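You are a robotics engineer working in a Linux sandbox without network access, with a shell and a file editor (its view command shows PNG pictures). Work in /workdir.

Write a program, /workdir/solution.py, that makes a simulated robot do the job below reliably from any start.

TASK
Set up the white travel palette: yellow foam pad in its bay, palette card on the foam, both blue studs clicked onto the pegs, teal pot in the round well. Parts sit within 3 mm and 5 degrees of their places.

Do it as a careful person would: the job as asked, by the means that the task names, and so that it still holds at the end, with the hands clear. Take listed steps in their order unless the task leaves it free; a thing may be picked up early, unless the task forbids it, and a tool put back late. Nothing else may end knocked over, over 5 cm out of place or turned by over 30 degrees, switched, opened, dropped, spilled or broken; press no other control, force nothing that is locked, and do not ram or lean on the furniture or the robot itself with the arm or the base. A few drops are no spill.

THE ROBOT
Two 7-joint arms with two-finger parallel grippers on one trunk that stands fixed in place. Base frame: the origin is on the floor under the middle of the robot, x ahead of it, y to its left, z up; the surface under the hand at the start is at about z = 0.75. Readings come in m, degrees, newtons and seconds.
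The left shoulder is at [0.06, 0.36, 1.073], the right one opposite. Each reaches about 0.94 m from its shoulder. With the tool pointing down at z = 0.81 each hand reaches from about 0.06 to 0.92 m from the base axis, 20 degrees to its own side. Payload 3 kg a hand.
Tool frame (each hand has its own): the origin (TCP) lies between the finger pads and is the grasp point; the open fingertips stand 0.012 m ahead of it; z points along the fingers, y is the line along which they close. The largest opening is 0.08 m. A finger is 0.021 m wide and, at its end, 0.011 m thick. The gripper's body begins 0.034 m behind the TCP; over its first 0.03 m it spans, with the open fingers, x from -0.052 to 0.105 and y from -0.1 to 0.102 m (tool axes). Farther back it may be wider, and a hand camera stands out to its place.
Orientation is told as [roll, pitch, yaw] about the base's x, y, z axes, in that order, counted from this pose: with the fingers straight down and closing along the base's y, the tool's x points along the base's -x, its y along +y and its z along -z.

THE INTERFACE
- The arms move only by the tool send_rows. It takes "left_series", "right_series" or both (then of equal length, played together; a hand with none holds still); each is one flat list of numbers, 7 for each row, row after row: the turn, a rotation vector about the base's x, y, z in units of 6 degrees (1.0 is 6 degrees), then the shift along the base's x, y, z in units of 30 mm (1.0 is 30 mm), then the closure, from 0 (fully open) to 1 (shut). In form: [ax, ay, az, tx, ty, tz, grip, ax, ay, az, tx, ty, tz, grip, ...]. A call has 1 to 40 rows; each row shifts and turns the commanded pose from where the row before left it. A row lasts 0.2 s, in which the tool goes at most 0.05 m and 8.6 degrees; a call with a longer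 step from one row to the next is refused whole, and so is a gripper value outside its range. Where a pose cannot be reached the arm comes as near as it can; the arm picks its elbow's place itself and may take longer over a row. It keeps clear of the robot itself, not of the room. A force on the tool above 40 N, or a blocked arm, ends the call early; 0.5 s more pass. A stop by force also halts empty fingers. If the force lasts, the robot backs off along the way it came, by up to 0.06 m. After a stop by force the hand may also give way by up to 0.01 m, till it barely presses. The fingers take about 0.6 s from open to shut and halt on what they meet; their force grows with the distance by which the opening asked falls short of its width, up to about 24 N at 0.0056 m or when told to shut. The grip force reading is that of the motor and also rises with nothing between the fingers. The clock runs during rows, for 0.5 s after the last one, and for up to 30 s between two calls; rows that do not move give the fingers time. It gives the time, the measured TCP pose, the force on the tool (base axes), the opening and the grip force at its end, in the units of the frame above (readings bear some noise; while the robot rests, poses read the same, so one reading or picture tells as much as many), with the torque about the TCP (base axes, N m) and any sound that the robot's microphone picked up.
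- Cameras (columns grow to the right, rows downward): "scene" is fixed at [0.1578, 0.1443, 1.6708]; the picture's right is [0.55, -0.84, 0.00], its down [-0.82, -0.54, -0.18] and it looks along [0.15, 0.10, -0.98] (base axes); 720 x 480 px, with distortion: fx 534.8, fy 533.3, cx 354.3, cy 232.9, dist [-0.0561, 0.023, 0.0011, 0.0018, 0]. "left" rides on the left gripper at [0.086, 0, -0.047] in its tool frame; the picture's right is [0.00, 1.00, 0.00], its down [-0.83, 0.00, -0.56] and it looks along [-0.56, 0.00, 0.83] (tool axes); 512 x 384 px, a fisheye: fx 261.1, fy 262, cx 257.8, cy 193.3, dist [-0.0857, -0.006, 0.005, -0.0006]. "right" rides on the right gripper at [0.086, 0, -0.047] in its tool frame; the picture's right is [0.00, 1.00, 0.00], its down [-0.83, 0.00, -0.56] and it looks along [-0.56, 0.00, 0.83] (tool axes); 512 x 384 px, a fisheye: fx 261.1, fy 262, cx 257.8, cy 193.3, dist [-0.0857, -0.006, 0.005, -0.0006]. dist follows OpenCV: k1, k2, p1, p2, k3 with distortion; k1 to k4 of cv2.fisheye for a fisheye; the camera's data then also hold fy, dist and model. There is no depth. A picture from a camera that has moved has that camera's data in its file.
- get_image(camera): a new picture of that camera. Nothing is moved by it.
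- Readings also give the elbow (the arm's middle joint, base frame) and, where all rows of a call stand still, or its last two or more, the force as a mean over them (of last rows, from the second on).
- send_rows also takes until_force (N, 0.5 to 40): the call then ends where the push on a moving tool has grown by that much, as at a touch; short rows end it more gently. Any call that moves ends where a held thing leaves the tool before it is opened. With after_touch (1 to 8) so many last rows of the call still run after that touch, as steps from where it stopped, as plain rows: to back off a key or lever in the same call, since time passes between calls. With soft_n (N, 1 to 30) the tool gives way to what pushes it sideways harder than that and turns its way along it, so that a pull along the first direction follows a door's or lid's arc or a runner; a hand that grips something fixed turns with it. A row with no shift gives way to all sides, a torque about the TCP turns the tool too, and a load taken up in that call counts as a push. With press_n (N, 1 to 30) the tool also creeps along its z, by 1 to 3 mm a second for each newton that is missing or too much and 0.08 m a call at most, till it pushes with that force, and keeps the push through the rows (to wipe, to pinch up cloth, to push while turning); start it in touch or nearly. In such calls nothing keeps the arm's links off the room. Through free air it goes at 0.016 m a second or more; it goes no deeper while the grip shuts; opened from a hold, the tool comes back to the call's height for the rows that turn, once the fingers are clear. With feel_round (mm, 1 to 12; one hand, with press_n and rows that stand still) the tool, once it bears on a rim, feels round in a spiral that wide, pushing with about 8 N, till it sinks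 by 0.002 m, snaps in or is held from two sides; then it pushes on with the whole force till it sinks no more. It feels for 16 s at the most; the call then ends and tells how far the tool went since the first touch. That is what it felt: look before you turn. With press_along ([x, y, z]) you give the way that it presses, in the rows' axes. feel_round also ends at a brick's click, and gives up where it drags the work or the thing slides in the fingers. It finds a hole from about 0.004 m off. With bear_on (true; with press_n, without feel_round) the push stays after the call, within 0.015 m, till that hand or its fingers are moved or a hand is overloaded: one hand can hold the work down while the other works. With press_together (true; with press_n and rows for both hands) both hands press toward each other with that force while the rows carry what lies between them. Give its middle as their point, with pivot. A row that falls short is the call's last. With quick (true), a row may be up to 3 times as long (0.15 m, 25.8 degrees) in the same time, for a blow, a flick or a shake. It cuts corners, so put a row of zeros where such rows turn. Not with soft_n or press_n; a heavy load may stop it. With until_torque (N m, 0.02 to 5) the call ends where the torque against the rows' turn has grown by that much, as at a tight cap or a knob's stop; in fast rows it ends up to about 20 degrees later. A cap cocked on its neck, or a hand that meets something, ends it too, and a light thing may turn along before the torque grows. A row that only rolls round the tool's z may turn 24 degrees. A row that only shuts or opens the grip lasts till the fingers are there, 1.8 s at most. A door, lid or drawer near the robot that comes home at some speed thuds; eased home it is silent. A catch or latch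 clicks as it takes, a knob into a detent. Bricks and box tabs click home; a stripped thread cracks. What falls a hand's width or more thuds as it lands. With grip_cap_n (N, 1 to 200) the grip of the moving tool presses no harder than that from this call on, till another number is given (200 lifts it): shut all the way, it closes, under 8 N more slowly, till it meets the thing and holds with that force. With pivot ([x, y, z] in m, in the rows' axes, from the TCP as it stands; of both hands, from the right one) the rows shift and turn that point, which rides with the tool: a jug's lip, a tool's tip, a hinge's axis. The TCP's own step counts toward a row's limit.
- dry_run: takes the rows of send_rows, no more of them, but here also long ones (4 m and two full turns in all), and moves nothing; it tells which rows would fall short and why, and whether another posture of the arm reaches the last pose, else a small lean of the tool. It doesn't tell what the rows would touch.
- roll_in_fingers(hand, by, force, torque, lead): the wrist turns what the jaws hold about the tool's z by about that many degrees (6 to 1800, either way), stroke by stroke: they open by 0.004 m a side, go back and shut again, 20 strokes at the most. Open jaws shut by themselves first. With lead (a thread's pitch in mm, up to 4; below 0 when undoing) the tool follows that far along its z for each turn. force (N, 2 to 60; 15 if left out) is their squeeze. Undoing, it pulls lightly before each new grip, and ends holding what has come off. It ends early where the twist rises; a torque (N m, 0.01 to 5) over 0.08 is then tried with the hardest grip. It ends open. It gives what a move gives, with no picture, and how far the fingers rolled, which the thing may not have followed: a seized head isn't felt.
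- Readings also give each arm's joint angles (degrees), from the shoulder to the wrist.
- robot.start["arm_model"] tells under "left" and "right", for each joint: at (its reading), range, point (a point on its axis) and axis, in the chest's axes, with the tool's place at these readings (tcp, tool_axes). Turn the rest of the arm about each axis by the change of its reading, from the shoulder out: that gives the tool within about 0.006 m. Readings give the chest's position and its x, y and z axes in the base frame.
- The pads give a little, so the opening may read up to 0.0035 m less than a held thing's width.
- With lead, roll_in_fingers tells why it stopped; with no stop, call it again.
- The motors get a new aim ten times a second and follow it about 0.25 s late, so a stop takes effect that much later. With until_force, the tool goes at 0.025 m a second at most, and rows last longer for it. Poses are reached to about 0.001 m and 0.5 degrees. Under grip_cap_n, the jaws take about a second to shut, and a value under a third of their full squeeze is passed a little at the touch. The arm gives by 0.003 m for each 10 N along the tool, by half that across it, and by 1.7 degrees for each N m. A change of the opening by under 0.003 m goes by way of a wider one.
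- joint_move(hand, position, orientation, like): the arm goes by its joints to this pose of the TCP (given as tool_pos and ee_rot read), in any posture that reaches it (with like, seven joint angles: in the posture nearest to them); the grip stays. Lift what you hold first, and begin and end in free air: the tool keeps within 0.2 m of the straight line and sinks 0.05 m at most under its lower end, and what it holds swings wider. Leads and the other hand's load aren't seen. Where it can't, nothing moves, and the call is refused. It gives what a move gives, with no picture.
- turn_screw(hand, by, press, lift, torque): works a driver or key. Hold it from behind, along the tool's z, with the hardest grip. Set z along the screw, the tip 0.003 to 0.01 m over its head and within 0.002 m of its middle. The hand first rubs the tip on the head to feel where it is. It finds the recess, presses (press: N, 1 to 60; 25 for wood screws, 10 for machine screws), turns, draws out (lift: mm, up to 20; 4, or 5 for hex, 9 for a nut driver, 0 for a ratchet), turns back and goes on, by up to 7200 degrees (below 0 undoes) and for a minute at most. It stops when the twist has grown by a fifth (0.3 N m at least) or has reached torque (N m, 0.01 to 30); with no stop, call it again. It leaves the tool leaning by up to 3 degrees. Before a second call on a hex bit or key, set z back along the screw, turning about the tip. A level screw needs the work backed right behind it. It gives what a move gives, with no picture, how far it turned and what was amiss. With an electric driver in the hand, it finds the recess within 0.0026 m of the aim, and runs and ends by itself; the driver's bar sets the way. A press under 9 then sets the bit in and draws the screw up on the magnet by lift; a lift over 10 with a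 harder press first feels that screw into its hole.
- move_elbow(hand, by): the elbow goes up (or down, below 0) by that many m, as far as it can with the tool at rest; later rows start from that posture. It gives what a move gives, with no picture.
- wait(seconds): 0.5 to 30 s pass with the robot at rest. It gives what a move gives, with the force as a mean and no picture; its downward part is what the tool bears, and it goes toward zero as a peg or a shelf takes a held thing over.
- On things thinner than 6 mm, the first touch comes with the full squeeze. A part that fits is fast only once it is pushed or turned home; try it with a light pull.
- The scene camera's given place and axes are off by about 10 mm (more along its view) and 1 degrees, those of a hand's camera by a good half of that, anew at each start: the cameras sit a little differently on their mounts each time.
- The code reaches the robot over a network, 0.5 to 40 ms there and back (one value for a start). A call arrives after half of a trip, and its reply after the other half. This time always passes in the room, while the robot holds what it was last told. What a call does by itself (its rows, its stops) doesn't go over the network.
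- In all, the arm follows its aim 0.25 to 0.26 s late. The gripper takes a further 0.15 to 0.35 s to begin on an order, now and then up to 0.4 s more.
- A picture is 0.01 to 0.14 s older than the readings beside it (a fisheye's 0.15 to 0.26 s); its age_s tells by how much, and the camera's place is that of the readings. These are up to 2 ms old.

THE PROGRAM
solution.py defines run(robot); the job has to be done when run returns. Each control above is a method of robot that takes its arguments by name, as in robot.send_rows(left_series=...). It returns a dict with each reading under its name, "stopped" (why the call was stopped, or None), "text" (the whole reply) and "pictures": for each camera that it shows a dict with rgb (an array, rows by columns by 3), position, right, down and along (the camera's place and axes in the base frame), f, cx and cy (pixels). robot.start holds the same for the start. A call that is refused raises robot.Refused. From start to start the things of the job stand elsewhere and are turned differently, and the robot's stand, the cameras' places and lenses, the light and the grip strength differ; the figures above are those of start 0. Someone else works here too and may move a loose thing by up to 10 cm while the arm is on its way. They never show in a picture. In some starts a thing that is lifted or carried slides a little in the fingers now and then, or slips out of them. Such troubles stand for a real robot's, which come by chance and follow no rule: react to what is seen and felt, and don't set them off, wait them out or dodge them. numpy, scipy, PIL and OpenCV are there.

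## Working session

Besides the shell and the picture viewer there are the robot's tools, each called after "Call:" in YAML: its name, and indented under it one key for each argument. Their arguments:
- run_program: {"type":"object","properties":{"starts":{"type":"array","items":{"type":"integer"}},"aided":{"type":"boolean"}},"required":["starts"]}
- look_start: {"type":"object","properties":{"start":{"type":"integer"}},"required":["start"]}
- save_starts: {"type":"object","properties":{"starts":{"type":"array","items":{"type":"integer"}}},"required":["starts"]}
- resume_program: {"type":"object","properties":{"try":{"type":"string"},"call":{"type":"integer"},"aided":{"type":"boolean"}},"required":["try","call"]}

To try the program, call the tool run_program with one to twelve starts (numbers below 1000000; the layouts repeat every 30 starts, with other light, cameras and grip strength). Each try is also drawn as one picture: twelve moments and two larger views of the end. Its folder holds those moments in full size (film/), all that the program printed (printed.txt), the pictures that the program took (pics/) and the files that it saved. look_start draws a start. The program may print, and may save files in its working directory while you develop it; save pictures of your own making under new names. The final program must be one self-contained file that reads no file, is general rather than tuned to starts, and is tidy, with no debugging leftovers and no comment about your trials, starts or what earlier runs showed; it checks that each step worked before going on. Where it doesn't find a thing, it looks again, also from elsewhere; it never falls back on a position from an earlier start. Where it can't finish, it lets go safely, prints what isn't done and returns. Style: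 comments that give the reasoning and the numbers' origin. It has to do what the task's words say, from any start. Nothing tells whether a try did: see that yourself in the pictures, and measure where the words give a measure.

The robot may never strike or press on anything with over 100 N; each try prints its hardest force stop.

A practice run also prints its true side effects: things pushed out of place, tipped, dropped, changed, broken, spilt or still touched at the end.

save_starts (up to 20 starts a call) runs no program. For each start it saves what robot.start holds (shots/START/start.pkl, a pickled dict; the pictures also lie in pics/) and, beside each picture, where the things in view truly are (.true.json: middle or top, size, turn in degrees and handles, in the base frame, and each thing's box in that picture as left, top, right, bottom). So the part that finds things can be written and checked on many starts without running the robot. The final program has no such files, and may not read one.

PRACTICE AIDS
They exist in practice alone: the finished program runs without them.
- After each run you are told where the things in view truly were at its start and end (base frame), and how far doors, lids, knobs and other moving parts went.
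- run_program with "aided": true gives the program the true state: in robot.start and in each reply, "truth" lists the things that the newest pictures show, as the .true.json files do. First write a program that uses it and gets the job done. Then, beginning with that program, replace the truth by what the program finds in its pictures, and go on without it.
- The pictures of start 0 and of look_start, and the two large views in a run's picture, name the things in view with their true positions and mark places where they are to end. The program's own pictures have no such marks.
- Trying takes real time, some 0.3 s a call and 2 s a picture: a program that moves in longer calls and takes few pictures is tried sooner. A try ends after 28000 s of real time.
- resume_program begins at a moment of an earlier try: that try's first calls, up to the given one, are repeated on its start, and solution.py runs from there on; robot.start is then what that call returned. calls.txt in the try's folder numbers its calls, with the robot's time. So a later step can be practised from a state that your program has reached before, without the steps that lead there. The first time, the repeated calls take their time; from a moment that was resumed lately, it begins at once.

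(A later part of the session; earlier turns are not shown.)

```bash
cd /workdir; cat src/50_job.py
```

```text
# ---------------------------------------------------------------- the job

SQUEEZE = {FOAM: 12, CARD: 10, STUD: 200, POT: 18}      # N; the stud must stand the push onto its peg
# How far the fingertips may reach below a part's underside (mm) when it is seated. They stay on
# the rim: a sheet falls the rest of the way, and lands true only from close above.
OVERHANG = {FOAM: 3, CARD: 3, STUD: -0.5, POT: -10}


class Job:
    def __init__(self, robot):
        self.arm = Arm(robot)
        self.eye = Eye(robot, self.arm)
        self.bench = Bench(self.arm, self.eye)
        self.failed = []                # tool poses of grips that came to nothing
        self.shifts = 0                 # how often the next part has been shifted to get at it
        self.doubted = np.zeros(3)      # where the palette was when it last seemed to have moved

    @property
    def tool(self):
        return Thing(None, self.arm.p, self.arm.R)

    def missing(self):
        return [name for name in SEATS if name not in self.bench.seated]

    def loose_parts(self):
        """Those known that would do for the next step: one that lies askew on that seat, then the nearest."""
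        seat = self.bench.seat(self.missing()[0])
        return sorted(self.bench.parts(seat.kind), key=lambda t: (np.linalg.norm(t.p - seat.p) > 0.03, radius(t.p)))

    def work(self):
        """Always do the first step that the palette shows to be open, so whatever goes wrong
        on the way is met by looking again."""
        self.bench.calibrate()
        for _ in range(30):
            try:
                self.advance(self.missing()[0])
            except Lost:
                self.let_go()
                self.search()
            if not self.missing():
                return
        raise Stuck("the parts do not stay in their places")

    def search(self):
        """Look at everything anew; while the next part does not show, also from other places."""
        for ahead in (0.1, 0.17, 0.0):
            close = self.review()
            self.bench.survey(self.bench.overview(ahead), close)
            if not self.missing() or self.loose_parts():
                return
        raise Stuck("the next part is not to be found")

    def review(self):
        """Inspect the palette; gives the views. A card that lies a little askew on the foam
        is too low to pinch, so it is drawn into the bay."""
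        views = self.bench.inspect()
        for _ in range(3):
            if self.bench.askew is not None:
                self.slide_card(self.bench.askew, -self.bench.askew)
                views = self.bench.inspect()
        return views

    def advance(self, name):
        """Pick up the part for that seat and put it there, or down again for a better grip."""
        if not self.loose_parts():
            raise Lost
        thing = self.bench.close_up(self.loose_parts()[0])
        grip = choose_grip(self.bench, thing, self.failed)
        misses = sum(np.linalg.norm(f.p - thing.p) < 0.07 for f in self.failed)
        # If a card leans across its width, the pads pass over its low edge, so one miss is enough.
        patience = 0 if thing.kind is CARD and abs(thing.R[2, 1]) > np.sin(np.radians(10)) else 3
        if not thing.kind.is_round and (grip is None or misses > patience):
            self.failed.clear()
            self.shift(thing)
            raise Lost
        if grip is None:
            raise Stuck(f"there is no way to grip the {thing.kind.name}")
        self.pick(thing, *grip)
        if not self.ready_to_seat() or (thing.kind.is_round and thing.tilt > 12):
            self.set_down(name)
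        elif self.place(name):
            if thing.kind is STUD:
                self.make_click(name)
            self.review()
        else:
            self.set_down(name)
            raise Lost

    def pick(self, thing, grip, opening):
        """Pinch the thing and lift it."""
        arm, kind = self.arm, thing.kind
        tried = any(np.linalg.norm(f.p - grip.p) < 0.02 for f in self.failed)
        self.failed.append(grip)
        arm.jaws(opening)
        if not arm.travel(*held_off(grip.at(-0.025 * UP), grip.R, min(stretch(grip.p, grip.R), BENT))):
            raise Lost
        # It may have been moved while the arm was on its way. This one picture can err, so it
        # does not speak twice against the same place.
        freedom = 4, 4, 0, 0, 0, 0 if kind.is_round else 3
        again = fit(thing, [self.eye.look()], freedom, (10, 6, 3, 3), self.bench.screens(thing))
        plain = thing.tilt < 25 and (kind is not CARD or self.bench.palette.top(thing.p) < 0)
        if plain and not tried and (again.match < 0.4 or np.linalg.norm(again.p - thing.p) > 4 * MM):
            raise Lost
        self.pinch(thing, grip, opening)
        arm.held = thing.inside(self.tool)
        middle = arm.held.middle * [1, 0, 1]                # the fingers centre it
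        if kind.is_round:                                   # and square it
            arm.held.R = turn([0, -1, 0], pitch_of(arm.held.R[:, 2])) @ DOWN
        arm.held.p += middle - arm.held.middle
        self.bench.things.remove(thing)
        self.check_hold()
        arm.rise(0.018, step=0.008)
        self.measure(self.look())
        self.failed, self.shifts = [], 0

    def pinch(self, thing, grip, opening):
        """Close the fingers on the thing. A tip may ride over the card's thin edge, so they
        first go just 4 mm past its width: if they get there, it has not been swept aside
        and they can try again. A leaning card is better swept off its prop."""
        arm, kind = self.arm, thing.kind
        wary = kind is CARD and abs(grip.R[:, 1] @ thing.R[:, 2]) < np.sin(np.radians(6))
        cap = SQUEEZE[kind]
        for _ in range(4):
            self.reach_down(thing, grip, opening)
            caught = not wary or (arm.jaws(kind.width - 4 * MM, grip_cap_n=cap) and arm.width > kind.width - 1.5 * MM)
            if caught and arm.jaws(0, grip_cap_n=cap):
                return
            arm.jaws(opening)
            arm.move(arm.aim_p - 5 * MM * arm.aim_R[:, 2])
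        raise Lost

    def reach_down(self, thing, grip, opening):
        """Bring the open fingers down beside the thing, by touch, in case they land on something."""
        arm, kind = self.arm, thing.kind
        near = grip.at(-(BITE[kind][0] + 2.5) * MM * UP)
        if arm.touch(near - arm.p) or not arm.settle(near, grip.R, 0.8 * MM):
            raise Lost
        # The card is 0.6 mm thin; where it lies on something, the tips have to rest on that too.
        if kind is CARD and self.bench.clearance(grip.at(hand_points(opening, kind.width)), but=thing) < 0.5 * MM:
            arm.touch(grip.at(2.5 * MM * UP) - arm.p, step=1.5 * MM)
        elif not arm.touch(grip.p - arm.p):
            arm.settle(grip.p, grip.R, 0.7 * MM)
        if grip.local(arm.p)[2] < -2.5 * MM:
            raise Lost

    def shift(self, thing):
        """Where a sheet cannot be pinched as it lies, push it off its prop, or else press two
        fingertips on it and draw it into the open. If there is no way out for it, or three
        shifts have not helped, the fingers make room instead."""
        arm, bench = self.arm, self.bench
        self.shifts += 1
        push = thing.tilt > 8 and choose_push(bench, thing)
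        start, stroke, frees = (*push, True) if push else choose_drag(bench, thing)
        spread = (not frees or self.shifts % 4 == 0) and choose_spread(bench, thing)
        if not (push or spread):
            self.drag(start, stroke)
        elif not self.approach(spread or start):
            return
        elif push:
            arm.touch(start.p - arm.p)
            if arm.settle(start.p, start.R):
                arm.touch(stroke, 4)
        elif not arm.touch(spread.p - arm.p) and arm.settle(spread.p, spread.R):
            for opening in np.linspace(0.04, OPEN, 9):          # gently, so that nothing skids on
                arm.jaws(opening)

    def approach(self, tool):
        """Stop short of that pose, with the fingers 20 mm apart; False if something is in the way."""
        self.arm.jaws(0.02)
        return self.arm.travel(tool.at(-0.025 * UP), tool.R)

    def drag(self, start, stroke, yaw=0.0):
        arm = self.arm
        if self.approach(start) and arm.touch(start.p - arm.p - 0.01 * UP):
            arm.move(arm.aim_p + stroke, turn(UP, yaw) @ arm.aim_R, step=4 * MM, press_n=3)
            arm.aim_p = arm.p
            arm.rise(0.02, step=0.01)

    def slide_card(self, offset, change):
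        """On the foam, the card follows the fingertips fully. Both arguments are x and y (mm) and yaw in its seat."""
        seat = self.bench.seat("card on the foam")
        start = Thing(None, seat.at([*offset[:2] * MM, TIP]), self.bench.easiest(seat))
        self.drag(start, seat.R[:, :2] @ change[:2] * MM, change[2])

    def check_hold(self):
        """The opening reads up to 3.5 mm under a held thing's width, less still if it is held aslant."""
        arm = self.arm
        least = arm.held.kind.width * abs(arm.held.R[1, 1]) - 5 * MM
        if not least < arm.width < arm.held.kind.width + 3 * MM or "left the tool" in str(arm.stopped):
            raise Lost

    def look(self):
        self.check_hold()
        return self.eye.look()

    def measure(self, view):
        """See how the part sits in the fingers. Its weight may make it slide down, and a sheet
        may tip. Sideways it stays as it was gripped, which is known to 0.5 mm, whereas one picture
        cannot tell a shift from a change of distance. For that reason only a clear change counts."""
        part, view.load = view.load, None
        freedom, slides = ((0, 0, 5, 0, 0, 0), (0, 7, 14)) if part.kind.is_round else ((0, 0, 3, 4, 6, 0), (0,))
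        guesses = [Thing(part.kind, part.p - slide * MM * UP, part.R) for slide in slides]
        found = max((fit(guess, [view], freedom) for guess in guesses), key=lambda t: t.match)
        if found.match > (0.3 if part.kind is POT else 0.5):
            pinch = part.local(view.tool.p) * [1, 0, 0] + UP * part.kind.height / 2
            shift = part.local(found.at(pinch)) - pinch
            shift *= abs(shift) > (2.4 if part.kind.is_round else 1.2) * MM
            askew = Rot.from_matrix(part.R.T @ found.R).as_rotvec()
            R = part.R @ Rot.from_rotvec(askew * (abs(askew) > np.radians(2.5))).as_matrix()
            part = Thing(part.kind, part.at(pinch + shift) - R @ pinch, R)
        self.arm.held, view.load = part.inside(view.tool), part

    def tool_for(self, goal):
        """The tool pose that puts the held part at the goal, but with the closing line level,
        so that neither finger touches down early, and pitched no more than the hand can."""
        held = self.arm.held
        pitch = np.clip(pitch_of(held.R[:, 2]), *PITCH)
        R = upright(bearing((goal.R @ held.R.T)[:, 1]) - 90) @ turn([0, 1, 0], pitch)
        return Thing(None, goal.middle - R @ held.middle, R)

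    def underside(self):
        """Points on the held part and under the hand, in the tool frame."""
        kind = self.arm.held.kind
        face = np.vstack([lattice(kind.length, kind.width, 5 * MM), kind.outline[0]])
        face = face[kind.covers(face[:, 0], face[:, 1], MM)]
        part = self.arm.held.at(np.vstack([face, face + UP * kind.height]))
        return np.vstack([part, hand_points(kind.width, kind.width)])

    def ready_to_seat(self):
        """Whether the part is held square enough, and close enough to the tips."""
        held = self.arm.held
        overhang = -held.local(hand_points(held.kind.width, held.kind.width))[:, 2].min()
        return overhang < OVERHANG[held.kind] * MM and abs(held.R[1, 2]) < np.sin(np.radians(4))

    def best_way(self, goal):
        """Of the turns that leave the goal the same, the one that suits the arm and has room;
        with its cost, which is over 5 if none does."""
        def cost(turned):
            tool = self.tool_for(turned)
            hand = tool.at(hand_points(goal.kind.width + 8 * MM, goal.kind.width))
            hand[:, 2] += max(self.bench.level - hand[:, 2].min(), 0)
            room = self.bench.clearance(hand) if goal.kind.is_round else 1
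            swing = abs(yaw_and_lean(tool.p, tool.R)[0] - yaw_and_lean(self.arm.p, self.arm.R)[0])
            return 10 * (not reachable(tool.p, tool.R, 0.2)) + awkwardness(tool) + 6 * ramp(room, MM, -MM) + swing / 600

        yaws = range(0, 360, 15 if goal.kind.is_round else 180)
        ways = [Thing(goal.kind, goal.p, goal.R @ turn(UP, yaw)) for yaw in yaws]
        return min(((way, cost(way)) for way in ways), key=lambda pair: pair[1])

    def carry(self, tool):
        """Take the part over to above that tool pose: low, and round the things on the bench
        rather than over them, so that it comes to no harm if it slips out."""
        arm, bench, load = self.arm, self.bench, self.underside()

        def heights(via):
            """For each pose on the way, the lowest at which the TCP could pass there."""
            way = [(arm.p, arm.R)] + arm.route(via + [(tool.p, tool.R)], 0.015)
            return -bench.clearance(np.array([p * FLAT + load @ R.T for p, R in way]), margin=8 * MM)

        floor = bench.level - (load @ tool.R.T)[:, 2].min()
        direct = arm.path(tool.p, tool.R, 0.015)
        aside = unit(np.cross(UP, tool.p - arm.p))
        detours = [(p + shift * aside, R)
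                   for p, R in direct[2:-2:len(direct) // 4 + 1] for shift in np.arange(-0.12, 0.13, 0.04)]
        vias = [[]] + [[(p, R)] for p, R in detours if reachable(p, R, 0.24, 0.69) and bench.amid(p)]
        via = min(vias, key=lambda via: np.sum(1 + ((heights(via) - floor) / 0.01) ** 2))
        # The pot is the tallest loose thing, and someone may have put it in the way.
        least = floor + (STUD if arm.held.kind is POT else POT).height + 6 * MM
        height = max(heights(via).max() + 9 * MM, least, tool.p[2] + 0.012)
        arm.travel(tool.p * FLAT + height * UP, tool.R, height, 0.03, via)
        self.check_hold()

    def set_down(self, name):
        """Lay the part on a bare place of the bench; a round one that is put down aslant tips onto
        its nearest face. If there is no room for a sheet, it comes to lie flat over its seat too."""
        arm, bench = self.arm, self.bench
        spots = (spot for spot, cost in map(self.best_way, bench.free_spots(arm.held.kind)) if cost < 5)
        for spot in islice(spots, 2):
            self.carry(self.tool_for(spot))
            self.measure(self.look())
            if self.lower() < 4 * MM:
                break
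            bench.bare &= spot.top(GRID, 0.02) < 0          # something may have been put there
        else:
            if not arm.held.kind.is_round:
                self.hover(self.best_way(bench.seat(name))[0])
            self.lower()
            raise Lost                                      # how it comes to lie there has to be seen
        self.check_hold()
        bench.things.append(arm.held.carried_by(self.tool))
        self.let_go()

    def lower(self):
        """Lower the part till it touches; gives how far above the bench that was."""
        def gap():
            return self.tool.at(self.underside())[:, 2].min() - self.bench.level

        self.arm.touch(-(gap() + 4 * MM) * UP, step=1.2 * MM)
        return gap()

    def hover(self, seat):
        """Bring the held part over its seat and see whether it has slid; False if the palette
        seems to have been moved. If it was doubted before at this very place, it has not."""
        palette = self.bench.palette
        self.carry(self.tool_for(seat))
        view = self.look()
        if seat.kind is not CARD:       # which does not show against the white rim
            self.measure(view)
        if self.bench.palette_stays(view) or np.linalg.norm(palette.p - self.doubted) < 3 * MM:
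            return True
        self.doubted = palette.p
        return False

    def place(self, name):
        """Put the held part in its place in the palette and let go; False if it is still held."""
        seat, _ = self.best_way(self.bench.seat(name))
        if not self.hover(seat):
            return False
        # A stud finds its peg from about 1 mm off, and most doubt lies along the tool's x.
        # The first miss may also come from a part that has slid, which the next picture shows.
        for offset in ((0, 0), (0, 0), (1, 0), (-1, 0), (0, 1), (0, -1), (2, 0), (-2, 0)):
            tool = self.tool_for(seat)
            tool.p += 1.4 * MM * (tool.R[:, :2] @ offset) * FLAT
            if self.push_in(tool) if seat.kind.is_round else self.lay_in(tool):
                self.bench.things.append(self.arm.held.carried_by(self.tool))
                self.let_go()
                return True
            self.arm.rise(6 * MM)
            self.measure(self.look())
        return False

    def lay_in(self, tool):
        """The bay is only 2.4 mm wider than the foam, and the arm wanders by 1 mm on its way down,
        so the last correction comes at the very place of letting go."""
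        tips = tool.at(hand_points(self.arm.held.kind.width, self.arm.held.kind.width))[:, 2].min()
        rim = self.bench.palette.at(UP * PALETTE.height)[2]
        goal = tool.p + max(rim + 1.2 * MM - tips, MM) * UP
        self.arm.touch(goal + 4 * MM * UP - self.arm.p)
        self.arm.settle(goal + 4 * MM * UP, tool.R, 0.8 * MM)
        self.arm.touch(goal - self.arm.p)
        self.arm.settle(goal, tool.R, 0.4 * MM)
        self.check_hold()
        return True

    def push_in(self, tool):
        """Line a round part up over its peg or well and lower it; True if it went home.
        One that stands on the peg's top or the well's rim is 8 mm too high."""
        arm, kind = self.arm, self.arm.held.kind
        above = tool.p + 10.5 * MM * UP
        arm.snapped = False
        arm.touch(above - arm.p)
        arm.settle(above, tool.R, 0.4 * MM)
        self.check_hold()
        # The stud snaps home at 4 N and slides in the fingers at 21 N.
        arm.touch((tool.p[2] - 7 * MM - arm.p[2]) * UP, 3 if kind is POT else 8, step=1.5 * MM)
        self.check_hold()
        return arm.snapped or arm.p[2] < tool.p[2] + 4.5 * MM

    def make_click(self, name):
        """Press a stud that went down without a click, or came off again. If that does not help,
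        the card's end lies on the rim under it, and has to be drawn away first."""
        away = -np.sign(SEATS[name][1][0] - BAY_X) * np.array([2.5, 0, 0])
        for attempt in range(3):
            if self.arm.snapped:
                return
            if attempt:
                self.slide_card(np.zeros(3), away)
            self.bench.is_home(self.bench.seat(name))

    def let_go(self):
        """Open a little, so as not to sweep anything aside, draw back, and open fully."""
        arm = self.arm
        if arm.held:
            arm.jaws(arm.held.kind.width + 8 * MM)
            arm.held = None
        least = stretch(arm.aim_p, arm.aim_R) - 3 * MM
        arm.move(*held_off(arm.aim_p - 0.03 * arm.aim_R[:, 2], arm.aim_R, least), step=0.012)
        arm.closure = 0.0
        arm.move(*held_off(arm.aim_p * FLAT + max(arm.aim_p[2], CRUISE) * UP, arm.aim_R, BENT))


def run(robot):
    park_right_arm(robot)
    job = Job(robot)
    try:
        job.work()
    except Exception as trouble:        # whatever the cause, nothing may be left in the fingers
        print(f"Not done: {', '.join(job.missing())}. Reason: {trouble!r}")
        if job.arm.held:
            job.lower()
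        job.let_go()
    job.arm.rise(0.12)                  # the hand ends well clear of the work
```

```bash
cd /workdir; cat src/30_bench.py
```

```text
# ---------------------------------------------------------------- the bench

class Stuck(Exception):
    """The job cannot go on."""


class Lost(Exception):
    """A thing is not where it was thought to be, on the bench or in the fingers."""


# Freedoms for the fit: likely errors of a first guess, as three shifts (mm) and three turns.
LYING = (15, 15, 10, 15, 12, 15)        # a sheet may lean on anything
STANDING = (8, 8, 6, 12, 12, 0)
ON_BENCH = (15, 15, 0, 0, 0, 10)
FREEDOM = {FOAM: LYING, CARD: LYING, STUD: STANDING, POT: STANDING, REST: ON_BENCH, LID: ON_BENCH}
HALF_TURN = np.array([0, 0, 0, 0, 0, np.pi])
WHOLE = len(PALETTE.outline[0])         # the evidence for a palette whose whole outline shows
MOUNT = (8, 8, 12, 1, 1, 1)             # how far the camera may sit from its given place
# Clutter may pass for two sides of a sheet, 0.6 of its outline. The fine edges of the pot and the rest,
# and the lid's faint ones, show only in part, but clutter hardly has their colours.
LEAST_MATCH = {FOAM: 0.65, CARD: 0.7, STUD: 0.6, POT: 0.42, REST: 0.5, LID: 0.35}


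def sure(thing):
    """A tumbled pot shows mostly its wall, whose reflections break up the outline."""
    return thing.match >= (0.3 if thing.kind is POT and thing.tilt > 25 else LEAST_MATCH[thing.kind])


class Bench:
    """Finds the things on the bench, and keeps what is known of them."""

    def __init__(self, arm, eye):
        self.arm, self.eye = arm, eye
        self.level = BENCH
        self.palette = None
        self.things = []                # all but the palette and what is seated in it
        self.seated = []                # names of the seats that are filled
        self.askew = None               # the card's offset, while it lies on the foam but not in the bay
        self.bare = self.hull = None    # masks of the grid: the bare bench, and all of its top
        self.span = None                # least and greatest x and y at which things were seen to lie
        self.relief = 0 * GRID[..., 2]  # heights of the models on the cutting mat

    def views(self, wishes, slant=23.0):
        """A picture for each (target, yaw counted from the arm's bearing, distance)."""
        arm, views = self.arm, []
        arm.reset_elbow()
        for target, yaw, distance in wishes:
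            pose = viewpoint(target, bearing(target - SHOULDER) + yaw, distance, slant)
            before = arm.aim_p, arm.aim_R
            if pose and not arm.travel(*pose) and arm.stopped:
                arm.travel(*before)     # something is in the way
            elif pose:
                views.append(self.eye.look())
        if not views:
            raise Lost("no view is in reach")
        return views

    def in_turn(self, wishes):
        """Begin at the end that needs less turning of the wrist."""
        now = twist(self.arm.p, self.arm.R)
        return wishes if abs(wishes[0][1] - now) < abs(wishes[-1][1] - now) else wishes[::-1]

    def likeness(self, place, yaw, around, within):
        """The thing most like the palette that a view of that place shows near `around`, or None.
        For so wide a view the wrist stands as high as the wall shelf, so it keeps well short of
        where that would be if the bench stood right before the robot."""
        try:
            views = self.views([(np.array([min(place[0], 0.66), place[1], self.level]), yaw, 0.33)])
        except Lost:
            return None
        shares = np.fmax(*(plan(views, colour, self.level + PALETTE.height) for colour in ("white", "yellow")))
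        # Its height is left free, as the camera's mount may not be known yet.
        fits = [fit(guess, views, (15, 15, 15, 0, 0, 8)) for guess in candidates(PALETTE, shares, self.level)]
        fits = [t for t in fits if abs(t.p[2] - self.level) < 0.03 and np.linalg.norm((t.p - around) * FLAT) < within]
        return max((t for t in fits if t.evidence > 0.4 * WHOLE), key=lambda t: t.evidence, default=None)

    def find_palette(self, last=None):
        """Look over the bench from one place after another, or from all sides round where the
        palette last was. Seen aslant, white drawer fronts have its shape too, so a likeness
        counts only if a second view, aimed right at it, agrees. The search goes on till that
        shows more than three sides; if a sheet lies across the palette, the best has to do."""
        if last is None:
            wishes = product((0, -90), ((0.55, 0.2), (0.4, 0.25), (0.66, 0.1), (0.55, 0.5), (0.5, -0.1)))
            region = SHOULDER, 0.78     # as far as the upright hand reaches
        else:
            wishes = product((0, -90, -170), [last])
            region = last, 0.16         # a shove is 10 cm at most
        best = None
        for yaw, place in wishes:
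            found = self.likeness(place, yaw, *region)
            found = found and self.likeness(found.p, yaw - 20, found.p, 0.04)
            if found and (best is None or found.evidence > best.evidence):
                best = found
            if best and best.evidence > 0.77 * WHOLE:
                break
        if best is None:
            raise Stuck("the palette is not to be seen")
        return Thing(PALETTE, best.p * FLAT + self.level * UP, best.R)

    def calibrate(self):
        """Fit the palette and the camera's mount together, then feel for the bench's height.

        The views differ in yaw, aim and distance; without that, errors of the mount would
        pass for a shifted or turned palette."""
        for _ in range(3):
            given = self.eye.mount
            guess = self.find_palette()
            close = self.views([(guess.at([u, 0, 0.01]), yaw, distance) for u, yaw, distance in
                                ((0.03, 70, 0.15), (-0.04, 0, 0.13), (0, -80, 0.19), (0.04, -170, 0.13))])
            self.palette = fit(guess, close, ON_BENCH, (24, 24, 12, 6, 3), mount_freedom=MOUNT)
            wide = self.overview(0.1)
            self.palette = fit(self.palette, close + wide, ON_BENCH, (6, 3, 3), mount_freedom=MOUNT)
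            if self.palette.match > 0.85:
                break
            self.eye.mount = given      # it was moved between the views, or it is not the palette
        else:
            raise Stuck("the camera cannot be calibrated on the palette")
        self.eye.balance(close + wide, self.palette.at(oblong(0.26, 0.13, 40)[0]))
        self.orient_palette(close)
        self.survey(wide, close)

        change = self.feel_bench()
        self.level += change
        for thing in self.things + [self.palette]:
            thing.p[2] += change
        self.palette = fit(self.palette, close + wide, ON_BENCH, (12, 6, 3, 3), mount_freedom=MOUNT)

    def feel_bench(self):
        """How far the bench is above its supposed height. Something may have been put on the
        chosen place meanwhile, so an unexpected reading is checked at other places."""
        heights = []
        for spot in islice(self.free_spots(STUD), 3):
            heights.append(self.feel(spot.p, self.easiest(spot)))
            if abs(heights[-1]) < 2 * MM:
                break
            self.bare &= spot.top(GRID, 0.04) < 0
        if not heights:
            raise Stuck("there is no bare place to feel the bench")
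        return min(heights, key=abs)

    def orient_palette(self, views):
        """Its outline is the same either way round; the well's edge tells the ends apart."""
        def well_match(palette):
            well = Thing(WELL, palette.at([WELL_X, 0, PALETTE.height]))
            return fit(well, views, (0.5, 0.5, 0, 0, 0, 0), (3,)).match

        self.palette = max(self.palette, self.palette.moved(HALF_TURN), key=well_match)

    def overview(self, ahead):
        """Three places along the bench, each seen from both sides, since the lamp's glare
        blinds one of the two."""
        targets = [self.palette.p + [ahead, y, 0] for y in (-0.18, 0.05, 0.28)]
        wishes = [(t, -170, 0.32) for t in targets] + [(t + [0.04, 0, 0], 0, 0.32) for t in targets[::-1]]
        return self.views(self.in_turn(wishes), slant=20)

    def survey(self, wide, close):
        """Find all the things anew: in the overview, or else in the close views of the palette."""
        self.bare = plan(wide, "bare", self.level + 0.01) > 0.4
        # The bench top is the hull of its largest bare patch; the floor is wood like the rest.
        patches = cv2.findContours(np.uint8(grown(self.bare, -5 * MM)), cv2.RETR_EXTERNAL, cv2.CHAIN_APPROX_SIMPLE)[0]
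        hull = cv2.convexHull(max(patches, key=cv2.contourArea))
        self.hull = cv2.fillConvexPoly(np.zeros(self.bare.shape, np.uint8), hull, 1) > 0
        lids = [t for t in self.things if t.kind is LID]
        self.things = []
        # The work area reaches 0.28 m behind the palette, and a shove adds 0.1 m. Farther back
        # there is pale clutter, and things tall enough for the arm to meet.
        in_reach = grown(self.hull, 0.05) & (radius(GRID) < 0.92) & (GRID[..., 0] < self.palette.p[0] + 0.38)
        for kind, count in ((FOAM, 1), (CARD, 1), (STUD, 2), (POT, 1)):
            sources = [(wide, 0.0, in_reach), (close, 7 * MM, self.palette.top(GRID, 0.06) > 0)]
            if kind is CARD and self.seated:    # dropped onto the foam, it shows well only from close by
                sources.reverse()
            for source in sources:
                self.find(kind, count, *source)
            if not self.known(FOAM) and kind is FOAM:
                self.find_bleached_foam(wide, in_reach)
        self.find(REST, 1, wide, 0.0, grown(self.hull, 5 * MM))
        lids += candidates(LID, self.shares(LID, wide, 0.0), self.level)
        lids = [fit(guess, wide, ON_BENCH, (16, 12, 8, 5), self.things) for guess in lids]
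        self.things += sorted(filter(sure, lids), key=lambda t: t.match)[-1:]
        self.map_mat(wide)
        outlines = np.vstack([t.at(t.kind.outline[0]) for t in self.everything()])[:, :2]
        self.span = outlines.min(axis=0), outlines.max(axis=0)

    def find_bleached_foam(self, wide, region):
        """In strong glare the foam is as white as the card in all of the overview. From close by,
        where the hand shades it, it is yellow again."""
        for sheet in candidates(CARD, np.where(region, self.shares(CARD, wide, 0.0), 0), self.level)[:2]:
            if not self.known(FOAM):
                self.find(FOAM, 1, self.close_views(sheet), 0.0, region)

    def shares(self, kind, views, base):
        """The plan of a kind's colour, for one that lies about `base` above the bench."""
        height = self.level + base + (POT.height if kind is POT else 0.01)
        shares = plan(views, kind.colour, height)
        if kind is CARD:
            # White tells nothing on the palette, except where it hides the foam in the bay.
            shares[self.palette.top(GRID, 4 * MM) > 0] = np.nan
            for foam in self.parts(FOAM, seated=True):
                bay = foam.top(GRID, -2 * MM) > 0
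                shares[bay] = 1 - plan(views, FOAM.colour, foam.middle[2])[bay]
        if kind is REST:                # its rails are narrow, unlike the wood of floor and shelves
            shares[grown(grown(shares > 0.5, -18 * MM), 25 * MM)] = 0
        if kind in (CARD, REST, LID):
            for sheet in self.parts(FOAM) + self.parts(CARD):
                shares[sheet.top(GRID, 3 * MM) > 0] = np.nan
        return shares

    def find(self, kind, count, views, base, region):
        """Add the best things of the kind that the views show in the region, till all are known."""
        if len(self.known(kind)) >= count:
            return
        found = []
        for guess in candidates(kind, np.where(region, self.shares(kind, views, base), 0), self.level):
            if kind is not REST:
                guess = self.rested(guess, [self.palette] + self.seated_parts())
            if kind in (FOAM, CARD):
                guess.p[2] = max(guess.p[2], self.level + 5 * MM)
            reaches = (20, 12, 6, 3, 3) if kind in (FOAM, CARD) or base else (8, 5, 3)
            found.append(self.locate(guess, views, reaches))
        if kind.is_round and sum(map(sure, found)) + len(self.known(kind)) < count:
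            found = [t if sure(t) else fit_tumbled(t, views, self.screens(t)) for t in found]
        # Slid along its length till its end is out of sight, a card still matches well.
        for thing in sorted(filter(sure, found), key=lambda t: -t.evidence if kind is CARD else -t.match):
            # Under glare the foam looks like the card, so nothing may be found twice.
            top = thing.at(UP * kind.height)
            twice = any(np.linalg.norm(t.at(UP * t.kind.height) - top) < (20 if t.kind is kind else 3) * MM
                        for t in self.known(kind) + self.parts(FOAM))
            if not twice and len(self.known(kind)) < count and -5 * MM < thing.middle[2] - self.level < 0.05:
                self.things.append(thing)

    def locate(self, guess, views, reaches=(20, 12, 6, 3, 3)):
        """Fit a loose thing. Of a card on the palette just two edges may show, too few to hold
        a free fit, so that is also tried as lying flat on the rim."""
        screens = self.screens(guess)
        fits = [fit(guess, views, FREEDOM[guess.kind], reaches, screens)]
        if guess.kind is CARD and self.palette.top(guess.p) > 0:
            flat = Thing(CARD, guess.p * FLAT + (self.level + PALETTE.height) * UP, turn(UP, bearing(guess.R[:, 0])))
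            fits.append(fit(flat, views, (6, 6, 0, 0, 0, 4), (10, 6, 3, 3), screens))
        return max(fits, key=lambda t: t.evidence)

    def map_mat(self, views):
        """Whatever else is not green on the cutting mat is a model. Those on its front half
        are up to 37 mm tall, those behind up to 72 mm."""
        green = plan(views, MAT.colour, self.level + 0.01)
        for mat in candidates(MAT, green, self.level)[:1]:
            models = (mat.top(GRID, -12 * MM) > 0) & ~(green > 0.3)
            for thing in self.things + [self.palette]:
                models &= thing.top(GRID, 8 * MM) < 0
            models = grown(grown(models, -5 * MM), 15 * MM)
            self.relief = models * np.where(GRID[..., 0] > mat.p[0], 75 * MM, 40 * MM)
            self.things.append(mat)

    def parts(self, kind, seated=False):
        return [t for t in (self.seated_parts() if seated else self.things) if t.kind is kind]

    def known(self, kind):
        return self.parts(kind) + self.parts(kind, seated=True)

    def screens(self, thing):
        """What may hide the thing's edges."""
        kinds = (FOAM, CARD, STUD, POT, REST, PALETTE) if thing.kind.is_round else (FOAM, CARD)
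        things = self.things + [self.palette] + self.parts(STUD, seated=True)
        backdrop = [Thing(BACKDROP, self.palette.p, self.palette.R)] if thing.kind is CARD else []
        return [t for t in things if t.kind in kinds and t is not thing] + backdrop

    def seat(self, name):
        """The part as it belongs in that seat."""
        return Thing(*SEATS[name]).carried_by(self.palette)

    def seated_parts(self):
        return [self.seat(name) for name in self.seated]

    def palette_stays(self, view):
        """Whether a view from close by still shows white within the palette's outline and darker
        bench outside it. That tells a shove of 1 cm, but it is no measurement."""
        points, normals = PALETTE.outline
        far = np.sum((self.palette.local(view.place) - points) * normals, axis=1) < 0
        inner = self.palette.at(points - 4 * MM * normals + UP * PALETTE.height)
        outer = self.palette.at(points + 7 * MM * normals + np.outer(far, UP * PALETTE.height))
        seen = True
        for ring in (inner, outer):
            seen &= view.shows(ring, view.project(ring))
            for stud in self.parts(STUD, seated=True):
                seen &= ~stud.hides(view.place, ring)
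        step = sample(view.layer("white"), view.project(inner)) - sample(view.layer("white"), view.project(outer))
        sides = [seen & (normals @ along(yaw) > 0.5) for yaw in (0, 90, 180, 270)]
        return not any(np.sum(side & (step < 0.15)) > max(np.sum(side) / 3, 2) for side in sides)

    def follow_palette(self):
        """Measure anew where the palette is; gives the views. Its long sides, 0.62 of the outline,
        still match after a shove along them, so less than 0.75 counts only after a search."""
        for least in (0.75, 0.55, 0.55):
            views = self.views(self.in_turn([(self.palette.at([u, 0, 0.01]), yaw, 0.16)
                                             for u, yaw in ((0.02, 50), (-0.02, -50), (0, -170))]))
            found = fit(self.palette, views, ON_BENCH, (12, 6, 3, 3), self.things + self.seated_parts())
            if found.match > least:
                self.palette = found
                return views
            old, self.palette = self.palette, self.find_palette(self.palette.p)
            if old.R[:, 0] @ self.palette.R[:, 0] < 0:      # a shove does not turn it half round
                self.palette = self.palette.moved(HALF_TURN)
        raise Stuck("the palette cannot be made out")

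    def inspect(self):
        """Look where the palette is now and which parts are seated in it; gives the views."""
        views = self.follow_palette()
        popped, self.arm.popped = self.arm.popped, False
        yellow, offset = fit_cover(self.seat("card on the foam"), views)
        offset = offset if len(self.seated) == 1 else None

        def filled(name):
            seat, was = self.seat(name), name in self.seated
            if seat.kind is FOAM:       # sunk in the bay, it shows less of its outline, but stays as it is
                return was or (yellow > 0.5 and self.sits(seat, views, 0.5) and self.is_home(seat))
            if seat.kind is CARD and was:
                return yellow < 0.3
            if seat.kind is CARD:       # it has about 2 mm of play each way; a degree moves its corners by 1 mm
                return offset is not None and abs(offset[0]) < 1.5 and abs(offset[1]) + abs(offset[2]) < 2.2
            if was and not popped:      # it only has to be there still, and others may now hide some of it
                return self.sits(seat, views, LEAST_MATCH[seat.kind] * 2 / 3)
            return self.sits(seat, views, LEAST_MATCH[seat.kind]) and self.is_home(seat)

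        self.seated = list(filter(filled, SEATS))
        self.askew = None if self.parts(CARD, seated=True) else offset
        for part in self.seated_parts():
            self.things = [t for t in self.things if t.kind is not part.kind or np.linalg.norm(t.p - part.p) > 0.015]
        return views

    def sits(self, seat, views, least):
        """Whether the part shows in that seat, with at least that match. The task allows 3 mm
        and 5 degrees; the pictures are good to 0.5 mm and 1 degree."""
        part = fit(seat, views, (3, 3, 2, 2, 2, 3) if seat.kind is FOAM else (2, 2, 2, 0, 0, 0), (6, 3, 3))
        error = part.inside(seat)
        in_place = np.linalg.norm(error.p * FLAT) < 2.5 * MM and abs(bearing(error.R[:, 0])) < 4 and error.p[2] < 4 * MM
        return in_place and part.match >= least

    def is_home(self, part):
        """Heights show poorly, so they are felt, to 0.5 mm. With an edge on the rim, the foam's
        middle stands 3.2 mm too high. A stud pops off at a pull of just 3 N, as when the fingers
        let go of it, and then stands 1 mm high; the touch is firm enough to click it on again."""
        force = {FOAM: 3, STUD: 8}.get(part.kind)
        return not force or abs(self.feel(part.at(UP * part.kind.height), self.easiest(part), force)) < MM

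    def feel(self, point, R, force=3):
        """Touch down with the fingertips at the point; how far above it they met something.
        They come from above the tallest loose thing, at 6 mm a second, as the bench is hard."""
        arm = self.arm
        arm.jaws(4 * MM)
        arm.travel(point * FLAT + (self.level + POT.height + TIP + 0.012) * UP, R)
        arm.touch(point + (TIP - 0.02) * UP - arm.p, force, step=1.2 * MM)
        height = arm.p[2] - TIP - point[2]
        arm.rise(0.04)
        arm.jaws(OPEN)
        return height

    def close_views(self, thing):
        return self.views(self.in_turn([(thing.middle, yaw, 0.15) for yaw in (50, -70, -180)]))

    def close_up(self, thing):
        """The thing as three close views show it now."""
        self.things.remove(thing)
        views = self.close_views(thing)
        screens, supports = self.screens(thing), self.everything()
        found = self.locate(thing, views)
        if thing.kind is STUD or (thing.kind is POT and (found.match < 0.6 or found.tilt > 25)):
            found = fit_tumbled(found if sure(found) else thing, views, screens)
        if found.tilt < 40:
            # What it rests on gives its height and slope better than the pictures do, if they agree.
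            resting = self.rested(found, supports)
            check = fit(resting, views, (3, 3, 2, 0, 0, 0 if thing.kind.is_round else 2), (6, 3, 3), screens)
            rise = check.inside(resting).p[2]
            if check.match > found.match - 0.08 and abs(rise) < 2.2 * MM:
                found = Thing(thing.kind, check.at(-rise * UP), check.R, check.match)
        if not sure(found):
            raise Lost
        self.things.append(found)
        return found

    def rested(self, thing, supports):
        """The thing at the same place, lying on the supports: on that face of their convex
        hull which is under its middle."""
        kind = thing.kind
        points = lattice(kind.length, kind.width, 1.5 * MM)
        points = points[kind.covers(points[:, 0], points[:, 1], 0.01 * MM)] @ thing.R.T
        points[:, 2] = self.top(thing.p + points, supports)
        faces = ConvexHull(np.vstack([points, -UP])).equations
        *normal, offset = min(faces[faces[:, 2] > 0.2], key=lambda face: -face[3] / face[2])
        tip = Rot.align_vectors([normal], [thing.R[:, 2]])[0].as_matrix()
        return Thing(kind, thing.p * FLAT - offset / normal[2] * UP, tip @ thing.R, thing.match)

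    def everything(self, but=None):
        return [t for t in self.things + [self.palette] + self.seated_parts() if t is not but]

    def top(self, points, things, margin=0.0):
        """The height of the bench, or of the things on it, at the points."""
        return np.maximum(np.max([t.top(points, margin) for t in things], axis=0), self.level)

    def clearance(self, points, but=None, margin=1.5 * MM):
        """How far the lowest of the points (last axis but one) is above all that is known."""
        top = np.maximum(self.top(points, self.everything(but), margin), self.level + self.relief[cell_of(points)])
        return np.min(points[..., 2] - top, axis=-1)

    def amid(self, points):
        """Whether the points lie within the span of the things, and so cannot be off the bench's edge."""
        return np.all((points[..., :2] > self.span[0]) & (points[..., :2] < self.span[1]))

    def easiest(self, spot):
        """Upright tool axes that close across the spot, the way round that suits the wrist."""
        middle = bearing(spot.p - SHOULDER) - 45
        return upright(middle + wrap(bearing(spot.R[:, 0]) - middle, 180))

    def free_spots(self, kind):
        """Bare places in easy reach with room for such a part and the fingers beside it,
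        the nearest to the palette first."""
        part = lattice(kind.length + 0.03, kind.width + 0.03, 4 * MM)
        hand = hand_points(kind.width + 0.024, kind.width)
        cells = GRID[::6, ::6][self.bare[::6, ::6]] + self.level * UP
        cells = cells[(radius(cells) > 0.34) & (radius(cells) < 0.765)]
        for cell in sorted(cells, key=lambda c: np.linalg.norm(c - self.palette.p)):
            for yaw in (90, 0, 60, 120, 30, 150):
                spot = Thing(kind, cell, turn(UP, yaw))
                room = np.vstack([spot.at(part), Thing(None, cell + TIP * UP, self.easiest(spot)).at(hand)])
                floor = room[room[:, 2] < self.level + MM]
                is_bare = np.mean(self.bare[cell_of(floor)]) > 0.97 and self.amid(floor)
                if is_bare and self.clearance(room, margin=4 * MM) > -0.1 * MM:
                    yield spot
                    break
```

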